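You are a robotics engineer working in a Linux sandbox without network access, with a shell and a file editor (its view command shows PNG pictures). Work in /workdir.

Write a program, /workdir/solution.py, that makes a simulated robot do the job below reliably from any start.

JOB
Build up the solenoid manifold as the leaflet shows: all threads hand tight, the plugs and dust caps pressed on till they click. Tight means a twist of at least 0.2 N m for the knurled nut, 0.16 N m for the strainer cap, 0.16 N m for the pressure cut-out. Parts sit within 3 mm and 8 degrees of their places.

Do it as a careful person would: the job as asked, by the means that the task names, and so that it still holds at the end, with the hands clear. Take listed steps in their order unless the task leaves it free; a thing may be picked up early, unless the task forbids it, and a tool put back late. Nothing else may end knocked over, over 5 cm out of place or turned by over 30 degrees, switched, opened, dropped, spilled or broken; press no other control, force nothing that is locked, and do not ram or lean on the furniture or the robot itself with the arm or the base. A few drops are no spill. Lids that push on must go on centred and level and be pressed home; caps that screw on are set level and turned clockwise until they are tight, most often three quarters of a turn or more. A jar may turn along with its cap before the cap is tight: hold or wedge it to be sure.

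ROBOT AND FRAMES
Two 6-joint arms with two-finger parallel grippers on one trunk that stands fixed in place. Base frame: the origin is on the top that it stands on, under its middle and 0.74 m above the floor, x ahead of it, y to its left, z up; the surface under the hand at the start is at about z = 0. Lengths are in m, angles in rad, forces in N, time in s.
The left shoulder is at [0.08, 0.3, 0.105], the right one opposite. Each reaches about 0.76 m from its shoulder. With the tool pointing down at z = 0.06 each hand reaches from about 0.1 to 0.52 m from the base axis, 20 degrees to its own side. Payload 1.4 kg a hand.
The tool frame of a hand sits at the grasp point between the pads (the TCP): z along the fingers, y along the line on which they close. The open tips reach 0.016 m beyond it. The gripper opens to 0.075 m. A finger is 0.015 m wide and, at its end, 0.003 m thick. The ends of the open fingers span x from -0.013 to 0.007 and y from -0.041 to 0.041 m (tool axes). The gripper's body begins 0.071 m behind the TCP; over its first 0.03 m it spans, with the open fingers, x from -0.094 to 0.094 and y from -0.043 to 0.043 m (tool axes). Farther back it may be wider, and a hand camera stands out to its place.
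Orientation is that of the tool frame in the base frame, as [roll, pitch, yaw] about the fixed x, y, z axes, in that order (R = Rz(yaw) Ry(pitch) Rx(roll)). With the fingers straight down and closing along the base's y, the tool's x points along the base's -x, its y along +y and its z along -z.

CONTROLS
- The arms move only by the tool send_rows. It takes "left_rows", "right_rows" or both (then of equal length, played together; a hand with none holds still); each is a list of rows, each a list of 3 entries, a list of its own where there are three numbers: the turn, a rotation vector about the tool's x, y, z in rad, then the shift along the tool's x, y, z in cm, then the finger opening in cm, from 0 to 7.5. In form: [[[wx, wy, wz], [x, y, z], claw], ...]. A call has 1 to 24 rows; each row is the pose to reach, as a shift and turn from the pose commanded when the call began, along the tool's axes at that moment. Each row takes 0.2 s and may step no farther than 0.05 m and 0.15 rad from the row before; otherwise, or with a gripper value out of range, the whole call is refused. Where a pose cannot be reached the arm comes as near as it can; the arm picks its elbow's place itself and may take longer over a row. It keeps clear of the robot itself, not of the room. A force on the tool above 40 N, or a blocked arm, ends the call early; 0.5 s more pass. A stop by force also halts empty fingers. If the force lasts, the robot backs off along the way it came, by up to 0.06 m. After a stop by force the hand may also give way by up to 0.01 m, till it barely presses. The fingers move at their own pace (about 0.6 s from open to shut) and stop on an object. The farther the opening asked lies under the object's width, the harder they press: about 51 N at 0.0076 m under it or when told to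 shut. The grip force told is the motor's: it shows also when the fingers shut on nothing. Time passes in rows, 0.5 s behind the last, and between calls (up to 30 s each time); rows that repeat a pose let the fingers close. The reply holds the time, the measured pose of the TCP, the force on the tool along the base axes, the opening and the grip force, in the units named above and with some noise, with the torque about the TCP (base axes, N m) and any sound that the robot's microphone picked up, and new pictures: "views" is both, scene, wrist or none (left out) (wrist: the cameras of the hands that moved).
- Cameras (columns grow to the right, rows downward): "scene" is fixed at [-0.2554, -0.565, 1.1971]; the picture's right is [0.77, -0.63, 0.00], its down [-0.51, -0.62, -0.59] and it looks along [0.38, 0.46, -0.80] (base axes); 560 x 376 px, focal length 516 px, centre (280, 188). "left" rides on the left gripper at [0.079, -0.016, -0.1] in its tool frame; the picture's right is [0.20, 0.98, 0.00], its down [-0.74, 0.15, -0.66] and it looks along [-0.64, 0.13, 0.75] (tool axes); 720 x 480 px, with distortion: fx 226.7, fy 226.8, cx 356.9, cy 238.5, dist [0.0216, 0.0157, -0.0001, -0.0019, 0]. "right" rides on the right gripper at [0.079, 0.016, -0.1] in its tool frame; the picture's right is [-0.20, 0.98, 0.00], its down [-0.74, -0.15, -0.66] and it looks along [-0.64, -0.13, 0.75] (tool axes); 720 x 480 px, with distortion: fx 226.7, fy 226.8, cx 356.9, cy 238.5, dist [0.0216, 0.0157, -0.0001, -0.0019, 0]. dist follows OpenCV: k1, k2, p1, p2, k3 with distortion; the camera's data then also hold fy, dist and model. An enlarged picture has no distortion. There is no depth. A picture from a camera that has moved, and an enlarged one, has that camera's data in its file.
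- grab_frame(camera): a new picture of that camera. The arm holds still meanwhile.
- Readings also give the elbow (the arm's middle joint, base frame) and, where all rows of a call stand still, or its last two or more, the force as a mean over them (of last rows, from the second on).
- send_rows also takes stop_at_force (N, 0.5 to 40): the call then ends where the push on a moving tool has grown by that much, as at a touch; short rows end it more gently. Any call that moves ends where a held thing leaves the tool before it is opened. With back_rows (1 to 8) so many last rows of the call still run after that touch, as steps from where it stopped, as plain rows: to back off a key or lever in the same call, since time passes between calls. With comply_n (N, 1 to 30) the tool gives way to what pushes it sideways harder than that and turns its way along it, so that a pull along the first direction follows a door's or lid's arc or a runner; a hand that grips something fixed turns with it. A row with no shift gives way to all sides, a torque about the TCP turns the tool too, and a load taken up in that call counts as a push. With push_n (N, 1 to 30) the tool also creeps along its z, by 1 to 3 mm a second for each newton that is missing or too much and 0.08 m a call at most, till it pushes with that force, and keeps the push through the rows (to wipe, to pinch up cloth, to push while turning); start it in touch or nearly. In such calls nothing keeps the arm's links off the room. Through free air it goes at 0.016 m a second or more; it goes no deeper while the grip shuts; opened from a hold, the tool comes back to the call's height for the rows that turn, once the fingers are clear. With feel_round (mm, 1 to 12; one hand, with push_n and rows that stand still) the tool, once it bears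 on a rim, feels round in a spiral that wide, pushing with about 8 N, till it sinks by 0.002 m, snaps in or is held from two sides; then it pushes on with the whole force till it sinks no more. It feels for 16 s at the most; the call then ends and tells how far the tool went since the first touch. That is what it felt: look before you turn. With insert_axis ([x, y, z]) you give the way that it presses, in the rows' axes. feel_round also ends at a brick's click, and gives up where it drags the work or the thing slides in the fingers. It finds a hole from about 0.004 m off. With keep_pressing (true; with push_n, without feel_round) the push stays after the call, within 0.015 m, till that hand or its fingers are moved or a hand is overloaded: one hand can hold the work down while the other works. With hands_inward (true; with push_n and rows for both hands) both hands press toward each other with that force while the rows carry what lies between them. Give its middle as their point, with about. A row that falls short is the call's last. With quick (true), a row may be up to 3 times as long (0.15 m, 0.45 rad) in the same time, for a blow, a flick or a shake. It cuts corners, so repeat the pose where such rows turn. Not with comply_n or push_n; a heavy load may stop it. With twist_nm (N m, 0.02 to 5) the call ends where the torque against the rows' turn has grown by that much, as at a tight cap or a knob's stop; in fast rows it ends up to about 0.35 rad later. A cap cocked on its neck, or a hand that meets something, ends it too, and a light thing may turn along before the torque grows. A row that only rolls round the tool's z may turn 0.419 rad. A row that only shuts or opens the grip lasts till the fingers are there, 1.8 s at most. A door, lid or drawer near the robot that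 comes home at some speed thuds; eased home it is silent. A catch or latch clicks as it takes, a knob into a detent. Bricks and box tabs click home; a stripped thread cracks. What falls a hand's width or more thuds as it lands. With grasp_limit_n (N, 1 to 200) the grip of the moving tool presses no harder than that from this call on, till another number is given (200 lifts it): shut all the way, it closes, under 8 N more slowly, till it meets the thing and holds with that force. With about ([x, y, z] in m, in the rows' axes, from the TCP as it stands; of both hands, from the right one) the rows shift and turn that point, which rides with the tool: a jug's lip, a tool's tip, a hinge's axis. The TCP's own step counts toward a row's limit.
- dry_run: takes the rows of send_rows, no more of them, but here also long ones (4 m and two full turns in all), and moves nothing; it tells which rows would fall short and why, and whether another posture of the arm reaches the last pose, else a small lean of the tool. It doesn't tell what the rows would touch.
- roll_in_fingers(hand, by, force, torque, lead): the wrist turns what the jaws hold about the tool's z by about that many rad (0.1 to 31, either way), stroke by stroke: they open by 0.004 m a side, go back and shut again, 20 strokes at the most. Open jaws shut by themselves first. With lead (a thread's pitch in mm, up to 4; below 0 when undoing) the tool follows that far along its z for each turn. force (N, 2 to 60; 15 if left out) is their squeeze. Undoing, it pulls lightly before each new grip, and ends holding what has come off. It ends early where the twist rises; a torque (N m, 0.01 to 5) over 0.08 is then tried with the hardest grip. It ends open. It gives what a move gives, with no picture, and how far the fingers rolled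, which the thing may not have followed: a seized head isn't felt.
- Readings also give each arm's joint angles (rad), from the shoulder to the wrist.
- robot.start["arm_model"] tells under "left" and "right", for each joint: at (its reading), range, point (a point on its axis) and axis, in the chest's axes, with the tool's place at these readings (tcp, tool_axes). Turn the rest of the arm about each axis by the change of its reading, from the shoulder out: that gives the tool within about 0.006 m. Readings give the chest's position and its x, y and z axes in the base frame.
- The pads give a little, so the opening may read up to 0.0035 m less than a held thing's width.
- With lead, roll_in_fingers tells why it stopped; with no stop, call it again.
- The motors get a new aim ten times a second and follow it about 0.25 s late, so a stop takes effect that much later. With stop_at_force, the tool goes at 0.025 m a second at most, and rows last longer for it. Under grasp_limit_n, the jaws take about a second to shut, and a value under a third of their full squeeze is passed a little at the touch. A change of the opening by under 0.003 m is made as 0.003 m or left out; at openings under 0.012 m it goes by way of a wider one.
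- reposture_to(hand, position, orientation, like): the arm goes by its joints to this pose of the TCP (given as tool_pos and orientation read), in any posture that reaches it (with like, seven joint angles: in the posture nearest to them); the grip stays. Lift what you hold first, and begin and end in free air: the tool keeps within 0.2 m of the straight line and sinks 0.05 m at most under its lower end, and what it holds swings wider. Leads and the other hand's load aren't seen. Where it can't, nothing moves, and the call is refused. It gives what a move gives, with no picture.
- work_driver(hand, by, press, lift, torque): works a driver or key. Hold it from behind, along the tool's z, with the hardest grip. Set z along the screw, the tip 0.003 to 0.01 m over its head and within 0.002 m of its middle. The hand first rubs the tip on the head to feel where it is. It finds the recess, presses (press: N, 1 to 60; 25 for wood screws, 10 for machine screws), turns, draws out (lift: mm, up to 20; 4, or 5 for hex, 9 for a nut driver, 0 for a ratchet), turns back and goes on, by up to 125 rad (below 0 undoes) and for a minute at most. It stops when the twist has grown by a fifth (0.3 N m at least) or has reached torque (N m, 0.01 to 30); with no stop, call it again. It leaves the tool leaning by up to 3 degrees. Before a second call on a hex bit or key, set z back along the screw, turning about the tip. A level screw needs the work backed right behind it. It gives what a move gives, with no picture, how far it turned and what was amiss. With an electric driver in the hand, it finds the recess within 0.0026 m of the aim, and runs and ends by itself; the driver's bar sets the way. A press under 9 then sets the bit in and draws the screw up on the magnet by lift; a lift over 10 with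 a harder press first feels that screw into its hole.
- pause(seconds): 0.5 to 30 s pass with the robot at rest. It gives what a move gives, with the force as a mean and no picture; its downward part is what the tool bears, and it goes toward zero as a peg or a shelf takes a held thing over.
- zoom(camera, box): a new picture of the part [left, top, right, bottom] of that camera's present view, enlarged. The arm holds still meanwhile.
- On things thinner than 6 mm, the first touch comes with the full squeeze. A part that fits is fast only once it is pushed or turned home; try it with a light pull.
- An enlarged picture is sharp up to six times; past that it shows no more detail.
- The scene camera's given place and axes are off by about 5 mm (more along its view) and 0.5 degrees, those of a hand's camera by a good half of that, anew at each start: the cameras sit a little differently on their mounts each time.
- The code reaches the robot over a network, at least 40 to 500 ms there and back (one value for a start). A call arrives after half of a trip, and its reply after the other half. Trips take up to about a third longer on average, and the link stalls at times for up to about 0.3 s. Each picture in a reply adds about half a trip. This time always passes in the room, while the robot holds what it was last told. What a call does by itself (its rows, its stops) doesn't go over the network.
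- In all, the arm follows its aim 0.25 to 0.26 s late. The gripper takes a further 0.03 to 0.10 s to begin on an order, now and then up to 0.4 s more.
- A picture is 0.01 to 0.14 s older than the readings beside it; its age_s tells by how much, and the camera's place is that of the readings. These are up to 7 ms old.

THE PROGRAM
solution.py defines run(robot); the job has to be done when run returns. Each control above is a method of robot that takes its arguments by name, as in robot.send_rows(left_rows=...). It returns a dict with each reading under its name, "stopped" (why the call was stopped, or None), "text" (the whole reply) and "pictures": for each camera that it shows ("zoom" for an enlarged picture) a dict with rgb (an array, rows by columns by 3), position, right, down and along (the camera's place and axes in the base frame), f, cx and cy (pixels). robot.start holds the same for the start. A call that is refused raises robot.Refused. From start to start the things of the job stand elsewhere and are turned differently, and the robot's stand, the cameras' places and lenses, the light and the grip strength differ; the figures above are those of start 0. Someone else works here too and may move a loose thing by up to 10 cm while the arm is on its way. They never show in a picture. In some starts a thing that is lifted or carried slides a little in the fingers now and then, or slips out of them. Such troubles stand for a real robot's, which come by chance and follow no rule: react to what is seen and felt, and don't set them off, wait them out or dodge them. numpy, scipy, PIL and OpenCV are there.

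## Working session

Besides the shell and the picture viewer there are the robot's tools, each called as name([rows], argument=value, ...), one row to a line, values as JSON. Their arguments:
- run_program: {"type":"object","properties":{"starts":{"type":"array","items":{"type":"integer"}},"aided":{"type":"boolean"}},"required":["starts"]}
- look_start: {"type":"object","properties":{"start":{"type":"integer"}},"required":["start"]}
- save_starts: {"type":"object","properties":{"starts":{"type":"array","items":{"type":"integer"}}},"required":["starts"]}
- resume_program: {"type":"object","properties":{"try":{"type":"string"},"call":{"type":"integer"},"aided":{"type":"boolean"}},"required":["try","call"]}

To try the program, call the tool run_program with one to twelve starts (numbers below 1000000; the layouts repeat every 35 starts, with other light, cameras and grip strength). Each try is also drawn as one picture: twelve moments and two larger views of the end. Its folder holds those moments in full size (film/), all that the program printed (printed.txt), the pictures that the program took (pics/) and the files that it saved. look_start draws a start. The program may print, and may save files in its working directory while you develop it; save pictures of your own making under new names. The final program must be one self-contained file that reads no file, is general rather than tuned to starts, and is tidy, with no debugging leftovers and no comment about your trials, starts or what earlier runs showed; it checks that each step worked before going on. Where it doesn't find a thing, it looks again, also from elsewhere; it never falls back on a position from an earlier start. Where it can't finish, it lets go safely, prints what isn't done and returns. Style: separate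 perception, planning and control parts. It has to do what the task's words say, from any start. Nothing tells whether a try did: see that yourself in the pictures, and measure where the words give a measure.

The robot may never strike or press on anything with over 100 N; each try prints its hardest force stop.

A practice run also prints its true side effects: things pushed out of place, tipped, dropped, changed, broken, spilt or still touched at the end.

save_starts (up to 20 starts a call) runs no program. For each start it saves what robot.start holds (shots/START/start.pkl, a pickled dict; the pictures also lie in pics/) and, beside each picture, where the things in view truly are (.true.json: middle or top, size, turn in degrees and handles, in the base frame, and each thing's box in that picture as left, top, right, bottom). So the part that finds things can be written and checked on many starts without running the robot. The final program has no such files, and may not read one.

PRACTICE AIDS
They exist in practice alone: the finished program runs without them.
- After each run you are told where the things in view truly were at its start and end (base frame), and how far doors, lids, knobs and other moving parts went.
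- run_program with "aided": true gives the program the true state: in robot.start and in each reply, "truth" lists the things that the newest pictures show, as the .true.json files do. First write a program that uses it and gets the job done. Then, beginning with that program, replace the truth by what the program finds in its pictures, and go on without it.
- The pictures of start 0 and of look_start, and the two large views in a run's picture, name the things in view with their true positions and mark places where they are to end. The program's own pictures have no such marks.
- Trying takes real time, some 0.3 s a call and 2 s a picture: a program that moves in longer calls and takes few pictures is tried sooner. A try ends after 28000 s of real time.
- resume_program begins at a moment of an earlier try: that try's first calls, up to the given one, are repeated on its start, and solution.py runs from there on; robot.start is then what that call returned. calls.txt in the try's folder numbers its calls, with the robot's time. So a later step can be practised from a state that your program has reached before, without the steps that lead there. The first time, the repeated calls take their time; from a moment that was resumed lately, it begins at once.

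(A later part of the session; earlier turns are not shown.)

```bash
cd /workdir; cat src/head.py src/a_geometry.py src/b_models.py
```

```text
import collections
import contextlib
import functools
import itertools

import cv2
import numpy as np
from scipy.spatial.transform import Rotation

# =====================================================================================================================
# Geometry: poses are 4 x 4 matrices, lengths are in metres unless a name or a docstring says otherwise
# =====================================================================================================================

MM = 1e-3
DEG = np.pi / 180
X, Y, Z = np.eye(3)


def rot(vector):
    return cv2.Rodrigues(np.asarray(vector, float))[0]


def rotvec(matrix):
    return Rotation.from_matrix(matrix[:3, :3]).as_rotvec()


def pose(position=(0, 0, 0), turn=(0, 0, 0)):
    """A pose from a position and a rotation, which is a vector or a matrix."""
    result = np.eye(4)
    result[:3, :3] = turn if np.ndim(turn) == 2 else rot(turn)
    result[:3, 3] = position
    return result


def inv(frame):
    return pose(-frame[:3, :3].T @ frame[:3, 3], frame[:3, :3].T)


def apply(frame, points):
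    return np.asarray(points, float) @ frame[:3, :3].T + frame[:3, 3]


def nudged(frame, step):
    """The frame shifted by step[:3] and turned about its own origin by step[3:], both in the outer axes."""
    return pose(frame[:3, 3] + step[:3], rot(step[3:]) @ frame[:3, :3])


def shifted(frame, shift):
    return pose(frame[:3, 3] + shift, frame[:3, :3])


def difference(to, start):
    """The step with which nudged() takes one frame to the other."""
    return np.r_[to[:3, 3] - start[:3, 3], rotvec(to[:3, :3] @ start[:3, :3].T)]


def unit(vectors):
    return vectors / (np.linalg.norm(vectors, axis=-1, keepdims=True) + 1e-12)


def wrap(angle):
    return (angle + np.pi) % (2 * np.pi) - np.pi


def heading(vector):
    return np.arctan2(vector[1], vector[0])


def turn_between(a, b):
    """The shortest rotation vector that takes direction a to direction b."""
    axis = np.cross(a, b)
    return unit(axis) * np.arctan2(np.linalg.norm(axis), np.dot(a, b))


class Solid:
    """A convex body lofted through rings of corners, with one colour class."""

    def __init__(self, rings, colour, sharp=True):
        rings = np.asarray(rings, float)
        count, sides = rings.shape[:2]
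        self.colour, self.sharp, self.rings = colour, sharp, rings
        self.corners = rings.reshape(-1, 3)
        self.middle = (self.corners.min(0) + self.corners.max(0)) / 2
        self.half, self.radius = np.ptp(self.corners, axis=0) / 2, np.linalg.norm(self.corners - self.middle, axis=1).max()
        ahead = np.roll(rings, -1, axis=1)
        walls = np.cross(ahead[1:] - rings[:-1], rings[1:] - ahead[:-1]).reshape(-1, 3)
        caps = [np.cross(ring, np.roll(ring, -1, axis=0)).sum(0) for ring in (rings[0], rings[-1])]
        spots = np.r_[(rings[:-1] + rings[1:] + ahead[:-1] + ahead[1:]).reshape(-1, 3) / 4, rings[[0, -1]].mean(1)]
        normals = unit(np.r_[walls, caps])
        self.normals = normals * np.sign(((spots - self.corners.mean(0)) * normals).sum(1))[:, None]
        self.offsets = (self.normals * spots).sum(1)
        index = np.arange(count * sides).reshape(count, sides)
        foot, top = np.full((1, sides), len(walls)), np.full((1, sides), len(walls) + 1)
        self.edges = np.r_[np.c_[index.ravel(), np.roll(index, -1, 1).ravel()],
                           np.c_[index[:-1].ravel(), index[1:].ravel()]]
        self.faces = np.r_[np.c_[np.r_[foot, index[:-1]].ravel(), np.r_[index[:-1], top].ravel()],
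                           np.c_[index[:-1].ravel(), np.roll(index[:-1], 1, 1).ravel()]]
        self.creases = (self.normals[self.faces[:, 0]] * self.normals[self.faces[:, 1]]).sum(1) < np.cos(28 * DEG)

    def moved(self, frame):
        return Solid(apply(frame, self.rings), self.colour, self.sharp)

    def outline(self, eye):
        """The edges that can show from a viewpoint: creases with a face toward it, and the silhouette."""
        facing = (self.normals @ eye > self.offsets)[self.faces]
        return np.flatnonzero((facing[:, 0] != facing[:, 1]) | (self.creases & facing.any(1)))

    def hit(self, eye, rays):
        """Which unit rays from the eye meet the body, how far off, and on which face."""
        toward = self.middle - eye
        along = rays @ toward
        near = np.flatnonzero((along > 0) & (toward @ toward - along ** 2 < self.radius ** 2))
        rate = rays[near] @ self.normals.T
        reach = (self.offsets - 1e-5 - self.normals @ eye) / np.where(np.abs(rate) < 1e-9, 1e-9, rate)
        entries = np.where(rate < 0, reach, -np.inf)
        entry = entries.max(1, initial=-np.inf)
        met = (entry > 0) & (entry < np.where(rate > 0, reach, np.inf).min(1, initial=np.inf))
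        return near[met], entry[met], entries[met].argmax(1)

    def distance(self, points):
        """A close lower bound of the points' distance from the body; below zero inside it."""
        return (points @ self.normals.T - self.offsets).max(1)


def placed(rings, at, axis):
    """Rings given in millimetres about the z axis, turned onto another axis and put at a place."""
    return (np.asarray(rings, float) @ rot(turn_between(Z, axis)).T + at) * MM


def lathe(profile, colour, at=(0, 0, 0), axis=Z, sides=32, phase=0.0, sharp=True):
    """A turned or, with few sides, a faceted body from (radius, height) pairs in millimetres."""
    angles = phase + 2 * np.pi * np.arange(sides) / sides
    grow = 1 / np.cos(np.pi / sides) if sides <= 8 else 2 / (1 + np.cos(np.pi / sides))
    return Solid(placed([np.c_[r * grow * np.cos(angles), r * grow * np.sin(angles), np.full(sides, z)]
                         for r, z in profile], at, axis), colour, sharp)


def rod(radius, low, high, colour, **place):
    return lathe([(radius, low), (radius, high)], colour, **place)


def block(xs, ys, zs, colour, bevel=0.0, at=(0, 0, 0), sharp=True):
    """A box between limits in millimetres, with its edges bevelled if asked."""
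    def ring(z, inset, cut):
        (x0, x1), (y0, y1) = (xs[0] + inset, xs[1] - inset), (ys[0] + inset, ys[1] - inset)
        if not bevel:
            return [(x0, y0, z), (x1, y0, z), (x1, y1, z), (x0, y1, z)]
        return [(x0 + cut, y0, z), (x1 - cut, y0, z), (x1, y0 + cut, z), (x1, y1 - cut, z),
                (x1 - cut, y1, z), (x0 + cut, y1, z), (x0, y1 - cut, z), (x0, y0 + cut, z)]

    levels = [(zs[0], 0, 0), (zs[1], 0, 0)]
    if bevel:
        levels = [(zs[0], bevel, 0.01), (zs[0] + bevel, 0, bevel), (zs[1] - bevel, 0, bevel), (zs[1], bevel, 0.01)]
    return Solid(placed([ring(*level) for level in levels], at, Z), colour, sharp)


def tube(inner, outer, low, high, colour, sides=20):
    """A hollow cylinder as a list of convex staves."""
    staves = []
    for k in range(sides):
        a, b = (np.array([np.cos(t), np.sin(t)]) * 2 / (1 + np.cos(np.pi / sides))
                for t in 2 * np.pi * np.array([k - 0.01, k + 1.01]) / sides)
        staves.append(Solid(np.array([[(*p, z) for p in (inner * a, outer * a, outer * b, inner * b)]
                                      for z in (low, high)]) * MM, colour))
    return staves


class Shape:
    """Solids that belong together."""

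    def __init__(self, solids):
        self.solids = solids
        self.corners = np.concatenate([solid.corners for solid in solids])
        self.middle = (self.corners.min(0) + self.corners.max(0)) / 2
        self.half, self.radius = np.ptp(self.corners, axis=0) / 2, np.linalg.norm(self.corners - self.middle, axis=1).max()


def box_distance(thing, points):
    """The points' distance from the bounding box of a solid or a shape."""
    beyond = np.abs(points - thing.middle) - thing.half
    outside = np.maximum(beyond, 0)
    return np.sqrt(np.einsum("ij,ij->i", outside, outside)) + np.minimum(beyond.max(1), 0)


class Body:
    """A shape at a pose."""

    def __init__(self, shape, frame):
        self.shape, self.frame = shape, frame

    @property
    def middle(self):
        return apply(self.frame, self.shape.middle)


def clearances(bodies, centres, radii, most):
    """How far each sphere is from the nearest of the bodies, up to a most."""
    result = np.full(len(centres), float(most))
    low, high = (centres - radii[:, None]).min(0, initial=9), (centres + radii[:, None]).max(0, initial=-9)
    for body in bodies:
        if np.linalg.norm(body.middle - np.clip(body.middle, low, high)) > body.shape.radius + most:
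            continue
        local = apply(inv(body.frame), centres)
        near = np.flatnonzero(box_distance(body.shape, local) - radii < result)
        local, sizes = local[near], radii[near]
        for solid in body.shape.solids if len(near) else ():
            rough = box_distance(solid, local) - sizes
            close = np.flatnonzero(rough < result[near])
            exact = np.maximum(rough[close], solid.distance(local[close]) - sizes[close])
            result[near[close]] = np.minimum(result[near[close]], exact)
    return result


def carrying(offset):
    """Takes a step of a frame to the step of a point that rides with it at an offset."""
    return np.block([[np.eye(3), np.cross(offset, np.eye(3))], [np.zeros((3, 3)), np.eye(3)]])


def turning(frame):
    """Takes a step from a frame's axes to the outer ones."""
    return np.kron(np.eye(2), frame[:3, :3])


def spread_of(shifts, turns, frame=np.eye(4), about=np.zeros(3)):
    """The covariance of a pose from deviations along a frame's axes; it turns about a point off its origin."""
    carry = carrying(-about) @ turning(frame)
    return carry @ np.diag(np.r_[np.broadcast_to(shifts, 3), np.broadcast_to(turns, 3)] ** 2) @ carry.T
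# =====================================================================================================================
# Models: the parts, the fixtures and the robot, with sizes in millimetres
# =====================================================================================================================

WOOD, DARK, LIGHT, STEEL, BRASS, COPPER, RED, GREEN, BLUE, ANY = range(10)

# Share, mean and spread of (log red/green, log blue/green, log brightness), relative to the bench's wood.
COLOUR_MODES = {
    WOOD: [(1, (0, 0, -0.05), (0.04, 0.06, 0.25))],
    DARK: [(1, (-0.18, 0.33, -1.0), (0.1, 0.12, 0.35))],
    LIGHT: [(1, (-0.22, 0.35, 0.2), (0.06, 0.1, 0.3))],
    STEEL: [(1, (-0.08, 0.15, -0.3), (0.1, 0.18, 0.4))],
    BRASS: [(1, (0.08, -0.7, -0.4), (0.15, 0.3, 0.45))],
    COPPER: [(1, (0.45, -0.2, -0.3), (0.2, 0.2, 0.4))],
    RED: [(1, (1.0, 0.35, -0.6), (0.25, 0.12, 0.4))],
    GREEN: [(1, (-1, 0, -0.7), (0.3, 0.15, 0.5))],
    BLUE: [(1, (-0.7, 1.0, -0.4), (0.2, 0.2, 0.5))],
}

TOOL_DOWN = np.diag([-1.0, 1.0, -1.0])
TIP = 16 * MM
WIDEST = 75 * MM

Grip = collections.namedtuple("Grip", "width height depth spins aside", defaults=[(0,), 0])
Grasp = collections.namedtuple("Grasp", "frame width cost")


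class Kind:
    """A kind of part, standing on its origin: its looks, its hull, the sides it can rest on and its grasps.

    A grip closes across the part's upright axis at a height, with the finger tips a depth beyond that point."""

    def __init__(self, name, solids, hull, ups, grips, squeeze, turned=True, reversible=False):
        self.name, self.shape, self.hull, self.squeeze = name, Shape(solids), Shape(hull), squeeze
        self.turned, self.reversible = turned, reversible
        self.height = self.hull.corners[:, 2].max()
        self.colour = max(solids, key=lambda solid: solid.half.prod()).colour
        turns = [rot(np.pi * X if up[2] < 0 else turn_between(up, Z)) for up in ups]
        self.rests = [pose(-(self.hull.corners @ turn[2]).min() * Z - (turn @ self.hull.middle) * (1, 1, 0), turn)
                      for turn in turns]
        pitches = sorted({*range(-180, 180, 15), *(side * p for side in (-1, 1) for p in (7, 38, 52, 128, 142))})
        self.grasps = [Grasp(pose(np.array([0, grip.aside, grip.height]) * MM, spin * DEG * Z)
                             @ pose(turn=rot(pitch * DEG * Y) @ TOOL_DOWN) @ pose((grip.depth * MM - TIP) * Z), grip.width * MM, 0.3 * rank)
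                       for rank, grip in enumerate(grips) for spin in grip.spins for pitch in pitches]
        # The turns about its axis that leave the part as it is.
        self.spins = np.array([pose(turn=spin * DEG * Z) for spin in range(0, 360, 15 if turned else 360)])


def coil_solids(colour):
    walls = [((-13.3, -11), (-10.3, 10.3)), ((11, 13.3), (-10.3, 10.3)), ((-13.3, 13.3), (8.1, 10.3)),
             ((-13.3, 13.3), (-10.3, -8.1))]
    return [block((-19, 19), (-19, 19), (0, 40), colour), rod(12.6, 39, 40.05, LIGHT), rod(7.1, 39, 40.1, ANY),
            block((-14.3, 14.3), (-19.05, 0), (25.5, 36), LIGHT), block((-13.4, 13.4), (-52, -19), (0.4, 10.4), colour),
            *[block(xs, ys, (10.4, 20.8), DARK, at=(0, -39, 0)) for xs, ys in walls]]


def coil_kind(name, colour):
    hull = [block((-19, 19), (-19, 19), (0, 40), ANY), block((-13.4, 13.4), (-52, -19), (0.4, 20.8), ANY)]
    return Kind(name, coil_solids(colour), hull, [Z, X, -X, -Y, -Z],
                [Grip(38, 19, 7, (90, 270)), Grip(38, 31, 6, (0, 180))], 30, turned=False)


def dust_cap_kind(name, colour):
    return Kind(name, [lathe([(10.8, 0), (10.8, 13.9), (9.9, 16)], colour)], [rod(10.8, 0, 16, ANY, sides=12)],
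                [Z, X, -Z], [Grip(21.6, 9, 5)], 15)


RING = Kind("seal ring", tube(7.3, 11.6, 0, 7.5, DARK), [rod(11.6, 0, 7.5, ANY, sides=12)], [Z, X],
            [Grip(23, 4, 2.5)], 5, reversible=True)
NUT = Kind("knurled nut", [lathe([(12.3, 0), (13.6, 2), (13.6, 14.5), (12.6, 16)], BRASS), rod(6, -0.05, 16.05, ANY)],
           [rod(13.5, 0, 16, ANY, sides=12)], [Z, X], [Grip(27, 9, 5)], 25, reversible=True)
STRAINER_CAP = Kind("strainer cap", [lathe([(17.75, 0), (17.75, 24.7), (15.9, 27)], BRASS), rod(13, -0.05, 1, ANY)],
                    [rod(17.75, 0, 27, ANY, sides=12)], [Z, X, -Z], [Grip(35.5, 17, 7)], 25)
STRAINER = Kind("mesh strainer", [rod(9.85, 0, 41.9, STEEL), rod(10, 41.9, 48, STEEL), rod(10, 48, 48.02, LIGHT),
                                  rod(7.6, 47, 48.05, DARK)],
                [rod(10, 0, 48, ANY, sides=12)], [Z, X], [Grip(20, 39, 6), Grip(20, 30, 5)], 10)
CUT_OUT = Kind("pressure cut-out",
               [rod(8.6, 0, 10.3, BRASS, sharp=False), lathe([(10.8, 10.3), (13.2, 11.9), (13.2, 18.6)], STEEL),
                rod(13.5, 18.6, 22.5, RED), lathe([(14, 22.5), (14, 43.5), (12.2, 45)], LIGHT), rod(7.7, 45, 46, DARK)],
               [rod(9, 0, 10.3, ANY, sides=12), rod(13.2, 10.3, 46, ANY, sides=12)], [X, Z, -Z],
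               [Grip(26.5, 32, 6)], 25)
PLUG = Kind("coil plug",
            [block((-9.3, 9.3), (-6.85, 6.85), (0, 9.3), DARK), block((-12.5, 12.5), (-12.5, 12.5), (9.3, 36), LIGHT, 2.5),
             rod(7.4, 12.5, 18.5, LIGHT, at=(0, 0, 22.9), axis=-Y, sides=6),
             lathe([(6.75, 18.5), (6.75, 25.2), (5.8, 25.9)], DARK, at=(0, 0, 22.9), axis=-Y)],
            [block((-9.3, 9.3), (-6.85, 6.85), (0, 9.3), ANY), block((-12.5, 12.5), (-12.5, 12.5), (9.3, 36), ANY),
             rod(7.4, 12.5, 25.9, ANY, at=(0, 0, 22.9), axis=-Y, sides=8)], [X, -X, Z, -Y, -Z],
            [Grip(25, 25, 6, (90, 270)), Grip(38.4, 22.9, 6, (0, 180), -6.7)], 30, turned=False)
RED_CAP, BLUE_CAP = dust_cap_kind("red dust cap", RED), dust_cap_kind("blue dust cap", BLUE)
BLUE_COIL, GREEN_COIL = coil_kind("blue coil", BLUE), coil_kind("green coil", GREEN)
RED_COIL = coil_kind("red coil", RED)

POSTS = (-72, 0, 72)
HOUSING, NIPPLE, STUB = -148, 148, 61.9


def manifold_solids():
    """The manifold about the bench under its middle post; x runs from the housing to the nipple, y to the back."""
    solids = [block((-184, 184), (-29.1, 84.1), (0, 8), DARK), rod(7, HOUSING, NIPPLE, COPPER, at=(0, 0, 28.6), axis=X),
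              block((-45.3, 45.3), (-24.9, -12.3), (8, 8.1), LIGHT)]
    for x in POSTS:
        at, branch = (x, 0, 0), (x, 0, 28.6)
        solids += [block((-17, 17), (-16, 16), (15.5, 40), BRASS, 3, at=at),
                   rod(13.7, 40, 48.1, BRASS, at=at, sides=6, phase=np.pi / 6), rod(7, 48.1, 94.3, STEEL, at=at),
                   lathe([(5.8, 94.3), (5.8, 103), (5.2, 105.4)], STEEL, at=at),
                   block((-13.25, 13.25), (19.8, 22.7), (35.4, 71.2), STEEL, at=at),
                   rod(5.75, 0, 65.75, COPPER, at=branch, axis=Y), rod(6.7, 65.75, 77.2, BRASS, at=branch, axis=Y)]
    housing, nipple = (HOUSING, 0, 0), (NIPPLE, 0, 0)
    solids += [rod(14.55, 8, 72.7, BRASS, at=housing), rod(12.8, 72.7, 85.7, BRASS, at=housing),
               rod(10.7, 84.7, 85.75, ANY, at=housing), rod(11.2, 17.3, 44, BRASS, at=nipple, sides=6),
               rod(4, 44, 56.7, COPPER, at=nipple), rod(7.1, 56.7, 62.7, BRASS, at=nipple, sides=6),
               lathe([(5.4, 62.7), (5.4, 71.3), (3.6, 73.7)], BRASS, at=nipple)]
    for x, side, colour in ((HOUSING, -1, RED), (NIPPLE, 1, BLUE)):
        solids += [rod(7.4, 0, STUB - 8, COPPER, at=(x, 0, 28.6), axis=Y), rod(7.4, 36.6, 65.1, COPPER, at=(x, STUB, 0)),
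                   rod(6.5, 64.1, 65.15, ANY, at=(x, STUB, 0)),
                   rod(7.4, -8, 8, COPPER, at=(x, STUB - 5, 33.6), axis=unit(Y + Z), sharp=False),
                   block((x - 14.2, x + 14.2), (47.1, 77), (8, 8.1), colour),
                   block((-7.4, 7.4), (-14.2, 14.2), (8, 34.5), COPPER, at=(110 * side, 0, 0)),
                   *[rod(4.7, 8, 13, STEEL, at=(110 * side, y, 0), sides=6) for y in (-17.1, 70.4)]]
    return solids


MANIFOLD = Shape(manifold_solids())

# What stands at a fixed place beside the manifold: the plug holder, the cans, the rail, and the floor round the bench.
HOLDER = Shape([block((-95, 95), (-22, 22), (0, 13), WOOD, at=(319, -26, 0)),
                *[block((-14.5, 14.5), (-13, 13), (13, 21), WOOD, at=(319 + x, -26, 0)) for x in (-64, 0, 64)]])
BACKGROUND = Shape([rod(50, 0, 260, ANY, at=(-505, 323, 0), sides=8), rod(50, 0, 260, ANY, at=(-610, 332, 0), sides=8),
                    block((-1500, 1500), (385, 1500), (0, 60), ANY), block((-1500, 1500), (440, 1500), (0, 300), ANY)])
FLOOR = Shape([block((-2500, -680), (-1500, 400), (-1, 0), ANY), block((680, 2500), (-1500, 400), (-1, 0), ANY),
               block((-700, 700), (-1500, -395), (-1, 0), ANY)])


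def leaflet_shape(half_width, ahead):
    """The leaning board about the middle of its lower edge, and the foot behind it."""
    board = [block((-half_width, half_width), (-ahead, 2), (0, 299 + ahead), LIGHT),
             block((-200, 200), (-0.1, 0), (10, 287), ANY, sharp=False)]
    return Shape([*[solid.moved(pose(4 * MM * Z, -30.5 * DEG * X)) for solid in board],
                  block((-half_width, half_width), (3, 190), (0, 2), ANY, sharp=False)])


LEAFLET, LEAFLET_HULL, LEAFLET_ROOM = leaflet_shape(211, 0), leaflet_shape(217, 4), leaflet_shape(320, 30)
LEAFLET_PLACE = pose((0.03, 0.183, 0))


def capsule(start, end, radius):
    """A solid round a line between two points."""
    start, line = np.array(start, float), np.subtract(end, start)
    length = np.linalg.norm(line)
    return lathe([(0.6 * radius, -radius), (radius, -0.4 * radius), (radius, length + 0.4 * radius),
                  (0.6 * radius, length + radius)], ANY, at=start, axis=line / length, sides=10)


def beads(start, end, radius):
    """Spheres (x, y, z, radius in metres) along a line between two points."""
    count = 2 + int(np.linalg.norm(np.subtract(end, start)) / max(1.1 * radius, 5))
    return np.c_[np.linspace(start, end, count), np.full(count, radius)] * MM


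MAST = Shape([rod(57, 0, 45, ANY, sides=12), capsule((0, 0, 40), (0, 0, 65), 41), capsule((-2, 0, 77), (-158, 0, 535), 24),
              capsule((-158, 0, 535), (-157, 0, 675), 30), capsule((-122, -38, 665), (-122, 38, 665), 38)])
PEDESTAL = Shape([rod(47, 0, 130, ANY, sides=12)])
FOOT_PLATE = Shape([block((-42, 42), (-104, 104), (0, 2), ANY)])

# Capsules on each moving link, in the upright posture and about the turntable's axis.
LIMBS = {1: [((20, 0, 105), (20, 0, 369), 40), ((20, -12, 369), (20, 12, 369), 46)],
         2: [((20, 0, 369), (-40, 0, 420), 46), ((-40, 0, 420), (-40, 0, 614), 38)],
         3: [((-40, -12, 614), (-40, 12, 614), 38), ((-60, 0, 630), (-95, 0, 688), 36)],
         4: [((-40, 0, 680), (-40, 0, 740), 33)]}
LIMB_SHAPES = {link: Shape([capsule(*limb) for limb in limbs]) for link, limbs in LIMBS.items()}
LIMB_BEADS = {link: np.concatenate([beads(*limb) for limb in limbs]) for link, limbs in LIMBS.items()}
LIMB_BEADS[1] = LIMB_BEADS[1][LIMB_BEADS[1][:, 2] > 0.2]

# A finger in the tool's frame, level by level: z, its back's x, and its inner and outer y beyond half the opening.
FINGER = [(15.8, -4.4, 0, 2.7), (2.6, -15.9, 0, 5.3), (-10.3, -26.9, 0.7, 7.2), (-35.6, -51, 2.4, 17.9),
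          (-52.4, -75, 4.1, 25.7)]
FINGER_FRONT = 6.3
PALM = Shape([block((-100, 8), (-66, 66), (-90, -50), ANY)])
HAND = Shape([*PALM.solids, capsule((-44, 0, -100), (-44, 0, -130), 32), block((0, 97), (-30, 30), (-126, -95), ANY)])


@functools.lru_cache(64)
def finger_shape(gap):
    """Both fingers at an opening in millimetres."""
    solids = []
    for side in (-1, 1):
        rings = np.array([[(x, side * (gap / 2 + y), z) for x, y in
                           ((FINGER_FRONT, inner), (FINGER_FRONT, outer), (back, outer), (back, inner))]
                          for z, back, inner, outer in FINGER]) * MM
        solids += [Solid(rings[k:k + 2], DARK) for k in range(len(rings) - 1)]
    return Shape(solids)


@functools.lru_cache(64)
def hand_beads(gap, camera_y):
    """Spheres that fill the gripper and its camera in the tool's frame, at an opening in millimetres."""
    levels = np.array(FINGER[::-1])
    spheres = []
    for z in (14.4, 10.5, 6, 1, -5, -12, -20, -29, -39, -50):
        back, inner, outer = (np.interp(z, levels[:, 0], levels[:, k]) for k in (1, 2, 3))
        radius, back = (outer - inner) / 2, back - 2.5
        for y in (gap / 2 + inner + radius) * np.array([-1, 1]):
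            spheres.append(beads((FINGER_FRONT + 1 - radius, y, z), (back + radius, y, z), radius))
    spheres += [beads((-85, y, -76), (-8, y, -76), 16) for y in (-28, 0, 28)]
    spheres += [beads((-92, -36, z), (-92, 36, z), 8) for z in (-62, -100)]
    spheres += [beads((-44, 0, -95), (-44, 0, -125), 31), beads((-10, camera_y, -100), (70, camera_y, -112), 9),
                beads((83, camera_y, -108), (85, camera_y, -114), 18)]
    spheres = np.concatenate(spheres)
    spheres[:, 3] += 0.012 * np.linalg.norm(spheres[:, :3] - TIP * Z, axis=1) * (spheres[:, 2] < 0)
    return spheres
```

```bash
cd /workdir; cat src/c_kinematics.py src/d_vision.py src/e_belief.py
```

```text
# =====================================================================================================================
# Kinematics
# =====================================================================================================================

REAL_JOINTS = [0, 1, 3, 4, 5, 6]
UPRIGHT = np.array([0, 0, 0, 0, np.pi / 2, 0])


class Chain:
    """One arm's joints: a turntable, three parallel pitch joints, a yaw joint and a roll joint."""

    def __init__(self, model, chest):
        self.limits = np.array(model["range"])[REAL_JOINTS]
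        self.at = np.array(model["at"])[REAL_JOINTS]
        self.points = np.array(model["point"])[REAL_JOINTS] + chest
        self.axes = unit(np.array(model["axis"])[REAL_JOINTS])
        self.tool = pose(model["tcp"] + chest, Rotation.from_matrix(np.transpose(model["tool_axes"])).as_matrix())
        links = self.links(UPRIGHT[None])[0]
        self.points = np.array([apply(link, point) for link, point in zip(links, self.points)])
        self.axes = np.round([link[:3, :3] @ axis for link, axis in zip(links, self.axes)])
        self.tool = pose((links[5] @ self.tool)[:3, 3])
        self.at, self.base = UPRIGHT, self.points[0, :2]
        self.wrist = np.array([self.points[5, 0], self.base[1], self.points[4, 2]])

    def links(self, joints):
        """For each row of joint angles, how each of the six links has moved from the model's posture."""
        moved, result = np.eye(4), []
        for point, axis, angle in zip(self.points, self.axes, (joints - self.at).T):
            cross = np.cross(np.eye(3), axis)
            step = np.tile(np.eye(4), (len(joints), 1, 1))
            step[:, :3, :3] += np.sin(angle)[:, None, None] * cross + (1 - np.cos(angle))[:, None, None] * (cross @ cross)
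            step[:, :3, 3] = point - step[:, :3, :3] @ point
            moved = moved @ step
            result.append(moved)
        return np.stack(result, 1)

    def forward(self, joints):
        tools = self.links(np.atleast_2d(joints))[:, 5] @ self.tool
        return tools if np.ndim(joints) == 2 else tools[0]

    def lines(self, joints):
        """A point on each joint's axis, the axes, and the tool's pose."""
        links = self.links(joints[None])[0]
        points = np.einsum("kij,kj->ki", links[:, :3, :3], self.points) + links[:, :3, 3]
        return points, np.einsum("kij,kj->ki", links[:, :3, :3], self.axes), links[5] @ self.tool

    def jacobian(self, joints):
        points, axes, tool = self.lines(joints)
        return np.r_[np.cross(axes, tool[:3, 3] - points).T, axes.T]

    def inverse(self, tools):
        """The elbow-up joint angles for each tool pose, and the least room (rad) that they leave to any limit."""
        tools = np.reshape(tools, (-1, 4, 4))
        turn = tools[:, :3, :3]
        wrist = tools[:, :3, 3] + turn @ (self.wrist - self.tool[:3, 3]) - np.r_[self.base, 0]
        bearing = np.arctan2(wrist[:, 1], wrist[:, 0])
        local = Rotation.from_rotvec(-bearing[:, None] * Z).as_matrix() @ turn
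        pitch = np.arctan2(local[:, 0, 2], local[:, 2, 2])
        pitch = (pitch + np.pi / 2) % (2 * np.pi) - np.pi / 2
        yaw, roll = -np.arcsin(np.clip(local[:, 1, 2], -1, 1)), np.arctan2(local[:, 1, 0], local[:, 1, 1])
        flat = self.points[:, 2] + 1j * (self.points[:, 0] - self.base[0])
        upper, fore, hand = flat[2] - flat[1], flat[3] - flat[2], self.wrist[2] - flat[3].real
        span = wrist[:, 2] + 1j * np.hypot(wrist[:, 0], wrist[:, 1]) - hand * np.exp(1j * pitch) - flat[1]
        cosine = (abs(span) ** 2 - abs(upper) ** 2 - abs(fore) ** 2) / (2 * abs(upper) * abs(fore))
        bend = np.arccos(np.clip(cosine, -1, 1))
        elbow = bend - np.angle(fore / upper)
        shoulder = np.angle(span / (upper + fore * np.exp(1j * elbow)))
        joints = UPRIGHT + np.c_[bearing, shoulder, elbow, pitch - shoulder - elbow, yaw, roll] * self.axes.sum(1)
        return joints, np.minimum(self.room(joints), np.where(cosine < 1, bend - 0.35, -1))

    def room(self, joints):
        return np.minimum(joints - self.limits[:, 0], self.limits[:, 1] - joints).min(-1)

    def joints_at(self, tool):
        return self.inverse(tool)[0][0]


def tool_reading(reply, side):
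    return pose(reply[side + "_tool_pos"], Rotation.from_euler("xyz", reply[side + "_orientation"]).as_matrix())
# =====================================================================================================================
# Perception, one picture at a time: colours, rendering, and fitting a known shape to what is seen
# =====================================================================================================================


def colour_features(rgb):
    logs = np.log(rgb.astype(np.float32) + 8)
    return np.stack([logs[..., 0] - logs[..., 1], logs[..., 2] - logs[..., 1], logs.mean(-1)], -1)


@functools.cache
def colour_table():
    """For a grid of colours relative to the bench's wood, how plausible each class is, from 0 to 1."""
    grid = np.stack(np.meshgrid(*[np.linspace(-2, 2, 81)] * 3, indexing="ij"), -1).astype(np.float32)
    density = np.zeros((ANY, *grid.shape[:3]), np.float32)
    for colour, modes in COLOUR_MODES.items():
        for share, mean, spread in modes:
            density[colour] += share / np.prod(spread) * (1 + (((grid - mean) / spread) ** 2).sum(-1) / 8) ** -5.5
    plausible = np.minimum(1, 1.5 * np.sqrt(density / np.maximum(density.max(0), 1e-3)))
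    return np.concatenate([plausible, np.ones((1, *grid.shape[:3]), np.float32)])


class View:
    """A picture without distortion, with its camera's pose and the parts of the robot that hide some of it."""

    def __init__(self, picture):
        self.rgb, self.f, self.centre = picture["rgb"], picture["f"], np.array([picture["cx"], picture["cy"]]) - 0.5
        axes = np.array([picture["right"], picture["down"], picture["along"]]).T
        self.camera = pose(picture["position"], Rotation.from_matrix(axes).as_matrix())
        self.size = np.array(self.rgb.shape[1::-1])
        self.tone = cv2.GaussianBlur(self.rgb.astype(np.float32), (0, 0), 0.7)
        self.robot, self.wood = [], np.array([0.24, -0.38, 4.9])

    @property
    def eye(self):
        return self.camera[:3, 3]

    def weigh_wood(self, bodies, guess):
        """Takes the colour of the bare bench, against which all others are judged, from where no body hides it."""
        pixels = np.stack(np.meshgrid(*[np.linspace(8, size - 8, 30) for size in self.size]), -1).reshape(-1, 2)
        rays = self.rays(pixels)
        bare = (cast([*bodies, *self.robot], self.eye, rays)[1] == WOOD) & (rays[:, 2] < -0.1)
        features, self.wood = colour_features(self.tone[self.index(pixels[bare])]), guess
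        for spread in (0.14, 0.1, 0.06, 0.04):
            weights = np.exp(-0.5 * (((features - self.wood) / [spread, 1.5 * spread, 0.4]) ** 2).sum(1))
            self.wood = (weights @ features + guess) / (weights.sum() + 1)

    def plausible(self):
        """Classes by rows by columns: how well each pixel's colour suits each class."""
        cells = np.clip(np.rint((colour_features(self.tone) - self.wood + 2) * 20), 0, 80).astype(int)
        return colour_table()[:, cells[..., 0], cells[..., 1], cells[..., 2]]

    def project(self, points):
        local = apply(inv(self.camera), points)
        return self.f * local[..., :2] / np.maximum(local[..., 2:], 1e-3) + self.centre

    def scale(self, point):
        """Pixels to the metre at a point."""
        return self.f / max(apply(inv(self.camera), point)[2], 0.03)

    def rays(self, pixels):
        flat = (np.reshape(pixels, (-1, 2)) - self.centre) / self.f
        return unit(np.c_[flat, np.ones(len(flat))]) @ self.camera[:3, :3].T

    def on_plane(self, pixels, height):
        rays = self.rays(pixels)
        return self.eye + rays * (height - self.eye[2]) / np.minimum(rays[:, 2:], -1e-3)

    def inside(self, pixels, margin=3):
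        return ((pixels >= margin) & (pixels < self.size - 1 - margin)).all(-1)

    def index(self, pixels):
        cells = np.clip(np.rint(pixels), 0, self.size - 1).astype(int)
        return cells[..., 1], cells[..., 0]

    def suits(self, colours, pixels):
        return self.plausible[(colours, *self.index(pixels))]


def cast(bodies, eye, rays, blank=WOOD):
    """For each unit ray the distance, the colour class and the normal of the nearest surface."""
    depth, colour, normal = np.full(len(rays), 9.0), np.full(len(rays), blank), np.zeros((len(rays), 3))
    for body in bodies:
        toward = body.middle - eye
        along = rays @ toward
        near = np.flatnonzero(toward @ toward - np.maximum(along, 0) ** 2 < body.shape.radius ** 2)
        local_eye, local_rays = apply(inv(body.frame), eye), rays[near] @ body.frame[:3, :3]
        for solid in body.shape.solids if len(near) else ():
            which, far, face = solid.hit(local_eye, local_rays)
            nearer = far < depth[near[which]]
            which = near[which[nearer]]
            depth[which], colour[which] = far[nearer], solid.colour
            normal[which] = solid.normals[face[nearer]] @ body.frame[:3, :3].T
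    return depth, colour, normal


class Outline:
    """Points along the edges of a body that should show in a view, with the colours on their two sides."""

    def __init__(self, view, body, others, most=600):
        local_eye = apply(inv(body.frame), view.eye)
        ends = np.concatenate([solid.corners[solid.edges[solid.outline(local_eye)]]
                               for solid in body.shape.solids if solid.sharp])
        ends = ends[(apply(inv(view.camera) @ body.frame, ends)[..., 2] > 0.02).all(1)]
        tips = view.project(apply(body.frame, ends))
        seen = ((tips.max(1) > 0) & (tips.min(1) < view.size)).all(1)
        ends, tips = ends[seen], tips[seen]
        lengths = np.linalg.norm(tips[:, 1] - tips[:, 0], axis=1)
        marks = np.arange(1, lengths.sum(), np.clip(lengths.sum() / (4 * most), 3, 8))
        edge = np.searchsorted(np.cumsum(lengths), marks)
        share = (np.cumsum(lengths)[edge] - marks) / lengths[edge]
        points = ends[edge, 1] + share[:, None] * (ends[edge, 0] - ends[edge, 1])
        pixels = view.project(apply(body.frame, points))
        across = unit(tips[edge, 1] - tips[edge, 0]) @ [[0, 1], [-1, 0]]
        rays = view.rays([pixels, pixels - 1.5 * across, pixels + 1.5 * across])
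        depth, colour, normal = (a.reshape(3, len(points), *a.shape[1:])
                                 for a in cast([body, *others, *view.robot], view.eye, rays))
        folded = ((normal[1] * normal[2]).sum(1) < 0.85) & (colour[1] != DARK)
        shown = (view.inside(pixels, 5) & (depth[0] > np.linalg.norm(points - local_eye, axis=1) - 0.6 * MM)
                 & ((colour[1] != colour[2]) | folded))
        self.view, self.points, self.across, self.colours = view, points[shown], across[shown], colour[1:, shown]
        self.pixels = pixels[shown]

    def strength(self, shifts):
        """Points by shifts: how much the picture looks like each edge that far from where it is expected."""
        view, across = self.view, self.across[:, None]
        pixels = self.pixels[:, None] + shifts
        before, after = (sum(cv2.remap(view.tone, (pixels + side * across + k * across @ [[0, 1], [-1, 0]])
                                       .astype(np.float32), None, cv2.INTER_LINEAR, borderMode=cv2.BORDER_REPLICATE)
                             for k in (-0.8, 0.8)) for side in (-1, 1))
        step = (after - before) / ((after + before) / 2 + 50)
        mean = step.mean(2)
        contrast = np.sqrt(mean ** 2 + 3 * ((step - mean[..., None]) ** 2).sum(2))
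        suited = [0.25 + 0.75 * view.suits(colour[:, None], pixels + side * across)
                  for colour, side in zip(self.colours, (-2.5, 2.5))]
        return contrast, suited[0] * suited[1]

    def best_shift(self, reach):
        """The shift of the whole outline in the picture that suits it best, and how well."""
        steps = np.linspace(-reach, reach, 2 * int(min(reach / 2, 14)) + 1)
        shifts = np.stack(np.meshgrid(steps, steps), -1).reshape(-1, 2)
        contrast, suited = self.strength(shifts)
        merit = (np.minimum(contrast / 0.15, 1) * suited).mean(0) * (1 - 0.1 * ((shifts / reach) ** 2).sum(1))
        return shifts[merit.argmax()], merit.max()

    def offsets(self, reach):
        """How far across each point the real edge lies, and how sure that is."""
        steps = np.arange(-reach - 1, reach + 2)
        contrast, suited = self.strength(steps[:, None] * self.across[:, None])
        left, middle, right = contrast[:, :-2], contrast[:, 1:-1], contrast[:, 2:]
        offset = steps[1:-1] + np.clip(0.5 * (right - left) / (2 * middle - right - left + 1e-9), -0.5, 0.5)
        peak = ((middle >= left) & (middle > right)) * suited[:, 1:-1]
        best = (peak * np.minimum(middle, 0.4) ** 0.7 * np.exp(-(offset / reach) ** 2)).argmax(1)
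        rows = np.arange(len(best))
        return offset[rows, best], (np.minimum(1, middle / 0.15) * peak)[rows, best]

    def gradient(self, frame):
        """How far each point moves across its edge in the picture for a step of the body's frame."""
        view, world = self.view, apply(frame, self.points)
        local = apply(inv(view.camera), world)
        slope = np.c_[self.across, -(self.across * local[:, :2]).sum(1) / local[:, 2]] * view.f / local[:, 2:]
        slope = slope @ view.camera[:3, :3].T
        return np.c_[slope, np.cross(world - frame[:3, 3], slope)]


Fit = collections.namedtuple("Fit", "frame quality information count")


def fit(view, body, others, spread, reach, start=None):
    """The pose that suits a body's edges best, given the covariance of its present one and a search width (px)."""
    prior, frame = np.linalg.inv(spread), body.frame if start is None else start
    result = Fit(frame, 0.0, np.zeros((6, 6)), 0)
    for width in ([reach] if reach > 6 else []) + [6, 4, 3, 3]:
        outline = Outline(view, Body(body.shape, frame), others)
        if len(outline.points) < 12:
            return result
        if width > 6:
            offset, sure = outline.across @ outline.best_shift(width)[0], np.ones(len(outline.points))
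        else:
            offset, sure = outline.offsets(width)
        slope, step = outline.gradient(frame), np.zeros(6)
        worth = min(0.5, 60 / len(offset)) / max(1, width / 3) ** 2
        for _ in range(6):
            weights = worth * sure / (1 + ((offset - slope @ step) / max(1, width / 3) / (1 + 99 * (width > 6))) ** 2) ** 2
            information = slope.T @ (slope * weights[:, None])
            step = np.linalg.solve(information + prior, slope.T @ (weights * offset) - prior @ difference(frame, body.frame))
        frame = nudged(frame, step)
        result = Fit(frame, float((sure * (np.abs(offset - slope @ step) < 1.3)).mean()), information, len(offset))
    return result


Match = collections.namedtuple("Match", "frame gain quality shown")


def match(view, shape, frames, others, reach):
    """Renders poses of a shape and slides them over the picture by up to reach (m); gives the best of each.

    The gain is the area (square mm) that the shape explains better than the other bodies and the bench do."""
    middle = apply(frames[0], shape.middle)
    cell, half = shape.radius / 17, 21
    slide, pitch = int(reach / cell) + 1, cell * view.scale(middle)
    steps = np.arange(-half - slide, half + slide + 1) * pitch
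    pixels = view.project(middle) + np.stack(np.meshgrid(steps, steps), -1)
    depth, behind, _ = cast([*others, *view.robot], view.eye, view.rays(pixels))
    depth, behind = depth.reshape(pixels.shape[:2]), behind.reshape(pixels.shape[:2])
    shown = view.inside(pixels) & (depth > np.linalg.norm(middle - view.eye) - min(shape.radius, 0.03))
    suits = sum(view.suits(slice(None), pixels + pitch * np.array(corner))
                for corner in itertools.product((-0.25, 0.25), repeat=2)) / 4
    square = np.ones((3, 3), np.uint8)
    known = np.max([suits[c] * cv2.dilate(np.uint8(behind == c), square) for c in np.unique(behind)], axis=0)
    rays = view.rays(pixels[slide:-slide, slide:-slide])
    drawn = np.array([cast([Body(shape, frame)], view.eye, rays, blank=-1)[1] for frame in frames])
    inner = drawn >= 0
    rim = np.array([cv2.dilate(np.uint8(mask).reshape(2 * half + 1, -1), square, iterations=3).ravel()
                    for mask in inner]) & ~inner

    def total(values, masks):
        windows = np.lib.stride_tricks.sliding_window_view(np.float32(values * shown), (2 * half + 1,) * 2)
        return windows.reshape(-1, masks.shape[1]) @ np.float32(masks.T)

    agreed = sum(total(suits[c], drawn == c) for c in np.unique(drawn[inner]))
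    area, stray = total(1, inner), total(1 - known, rim)
    gain = (agreed - total(known, inner) - 0.5 * stray) * (cell / MM) ** 2
    quality = np.minimum(agreed / (area + 1), 1 - stray / (total(1, rim) + 1))
    matches = []
    for k, best in enumerate(gain.argmax(0)):
        centre = apply(frames[k], shape.middle)
        shift = (np.array(divmod(best, 2 * slide + 1))[::-1] - slide) * pitch
        moved = shifted(frames[k], view.on_plane(view.project(centre) + shift, centre[2])[0] - centre)
        matches.append(Match(moved, gain[best, k], quality[best, k], area[best, k] / (inner[k].sum() + 1)))
    return sorted(matches, key=lambda found: -found.gain)
# =====================================================================================================================
# Perception over time: one Kalman filter for the errors of the arms and cameras and for the poses of all things
# =====================================================================================================================

BELIEF_SIZE = 6 * 34


class Uncertain:
    """A pose, with the slope that tells how it moves with the belief's errors."""

    def __init__(self, frame, slope=None):
        self.frame, self.slope = frame, np.zeros((6, BELIEF_SIZE)) if slope is None else slope

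    def __matmul__(self, other):
        frame = self.frame @ other.frame
        return Uncertain(frame, carrying(frame[:3, 3] - self.frame[:3, 3]) @ self.slope
                         + turning(self.frame) @ other.slope)

    def inverse(self):
        return Uncertain(inv(self.frame), -turning(self.frame).T @ carrying(-self.frame[:3, 3]) @ self.slope)


class Belief:
    """Entries of six numbers each, poses or joint vectors, with the joint covariance of their errors."""

    def __init__(self):
        self.values, self.slots, self.covariance = {}, {}, np.zeros((BELIEF_SIZE, BELIEF_SIZE))

    def put(self, key, value, spread, slope=None):
        """Sets an entry whose error is the slope times the errors so far, plus new noise."""
        slot = self.slots.setdefault(key, slice(6 * len(self.slots), 6 * len(self.slots) + 6))
        slope = np.zeros((6, BELIEF_SIZE)) if slope is None else slope
        rows = slope @ self.covariance
        self.covariance[slot], self.covariance[:, slot] = rows, rows.T
        self.covariance[slot, slot] = rows @ slope.T + spread
        self.values[key] = value

    def slope(self, key):
        return np.eye(BELIEF_SIZE)[self.slots[key]]

    def pose(self, key):
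        return Uncertain(self.values[key], self.slope(key))

    def spread(self, uncertain):
        return uncertain.slope @ self.covariance @ uncertain.slope.T

    def observe(self, predict, measured, information, evidence):
        """Takes in a pose that was measured, with its information and the information vector left over at it."""
        before, step = dict(self.values), np.zeros(BELIEF_SIZE)
        for _ in range(3):
            expected = predict()
            shared = self.covariance @ expected.slope.T
            gain = shared @ np.linalg.inv(np.eye(6) + information @ expected.slope @ shared)
            step = gain @ (information @ (difference(measured, expected.frame) + expected.slope @ step) + evidence)
            for key, slot in self.slots.items():
                self.values[key] = nudged(before[key], step[slot]) if before[key].ndim == 2 else before[key] + step[slot]
        self.covariance -= gain @ information @ shared.T
        self.covariance = (self.covariance + self.covariance.T) / 2


class ArmModel:
    """Where an arm truly is for given joint readings: offsets, gearing, sag, a displaced foot, and a local slack."""

    MIDDLE = np.array([0, 0.5, 1.2, 1.0, np.pi / 2, 0])
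    MASSES = [(1, 1.5, (20, 0, 237)), (2, 1.0, (-10, 0, 490)), (3, 0.45, (-60, 0, 650)), (4, 0.4, (-40, 0, 723)),
              (5, 0.75, (-31, 0, 769))]
    SLACK = spread_of(0.6 * MM, 0.2 * DEG)

    def __init__(self, belief, side, start):
        self.belief, self.side = belief, side
        self.chain = Chain(start["arm_model"][side], np.array(start["chest position"]))
        self.foot = pose([*self.chain.base, 0])
        self.mount = inv(tool_reading(start, side)) @ View(start["pictures"][side]).camera
        self.camera_y = round(self.mount[1, 3] / MM)
        self.last_seen = self.chain.joints_at(tool_reading(start, side))
        for name, value, spread in (
                ("offset", np.zeros(6), np.eye(6) * 0.04 ** 2), ("gearing", np.zeros(6), np.eye(6) * 0.006 ** 2),
                ("sag", np.array([0, 1, 1, 6, 6, 6]) * 1e-3, np.diag(np.array([0.01, 1, 1, 5, 5, 5]) * 1e-3) ** 2),
                ("foot", self.foot, spread_of(1.5 * MM, 0.3 * DEG)), ("slack", np.eye(4), self.SLACK),
                ("mount", self.mount, spread_of(3 * MM, 0.25 * DEG))):
            belief.put((side, name), value, spread)

    def entry(self, name):
        return self.belief.values[self.side, name]

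    def weights(self, joints):
        """The torque that gravity puts on each joint, for rows of joint angles."""
        links, chain = self.chain.links(joints), self.chain
        points = np.einsum("nkij,kj->nki", links[..., :3, :3], chain.points) + links[..., :3, 3]
        axes, torques = np.einsum("nkij,kj->nki", links[..., :3, :3], chain.axes), np.zeros((len(joints), 6))
        for link, mass, place in self.MASSES:
            arms = (links[:, link] @ self.foot @ np.r_[np.array(place) * MM, 1])[:, None, :3] - points
            torques[:, :link + 1] += 9.81 * mass * (axes[..., 1] * arms[..., 0] - axes[..., 0] * arms[..., 1])[:, :link + 1]
        return torques

    def error(self, joints):
        return (self.entry("offset") + self.entry("gearing") * (joints - self.MIDDLE)
                + self.entry("sag") * self.weights(joints))

    def links(self, joints):
        """For rows of readings, the true poses of the links about the foot, and of the tool."""
        links = self.entry("foot") @ inv(self.foot) @ self.chain.links(joints + self.error(joints))
        return links @ self.foot, links[:, 5] @ self.chain.tool @ self.entry("slack")

    def tool(self, joints):
        """The tool's true pose at a reading."""
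        true = joints + self.error(joints[None])[0]
        slopes = [self.belief.slope((self.side, name)) * np.reshape(factor, (-1, 1)) for name, factor in
                  (("offset", 1), ("gearing", joints - self.MIDDLE), ("sag", self.weights(joints[None])))]
        reach = Uncertain(inv(self.foot) @ self.chain.forward(true), self.chain.jacobian(true) @ sum(slopes))
        return self.belief.pose((self.side, "foot")) @ reach @ self.belief.pose((self.side, "slack"))

    def camera(self, joints):
        return self.tool(joints) @ self.belief.pose((self.side, "mount"))

    def inverse(self, tools):
        """The readings at which the tool truly has these poses, and the room that they leave to the limits."""
        joints, room = self.chain.inverse(self.foot @ inv(self.entry("foot")) @ tools @ inv(self.entry("slack")))
        near = np.flatnonzero(room > 0)
        joints[near] -= self.error(joints[near] - self.entry("offset"))
        room[near] = np.minimum(room[near], self.chain.room(joints[near]))
        return joints, room

    def forget_slack(self, joints):
        """The slack that was learnt in one posture holds only near it."""
        kept = np.exp(-np.linalg.norm((joints - self.last_seen) * [1, 1, 1, 1, 1, 0.5]) / 1.2)
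        key, self.last_seen = (self.side, "slack"), joints
        self.belief.put(key, nudged(np.eye(4), kept * difference(self.entry("slack"), np.eye(4))),
                        (1 - kept ** 2) * self.SLACK, kept * self.belief.slope(key))
```

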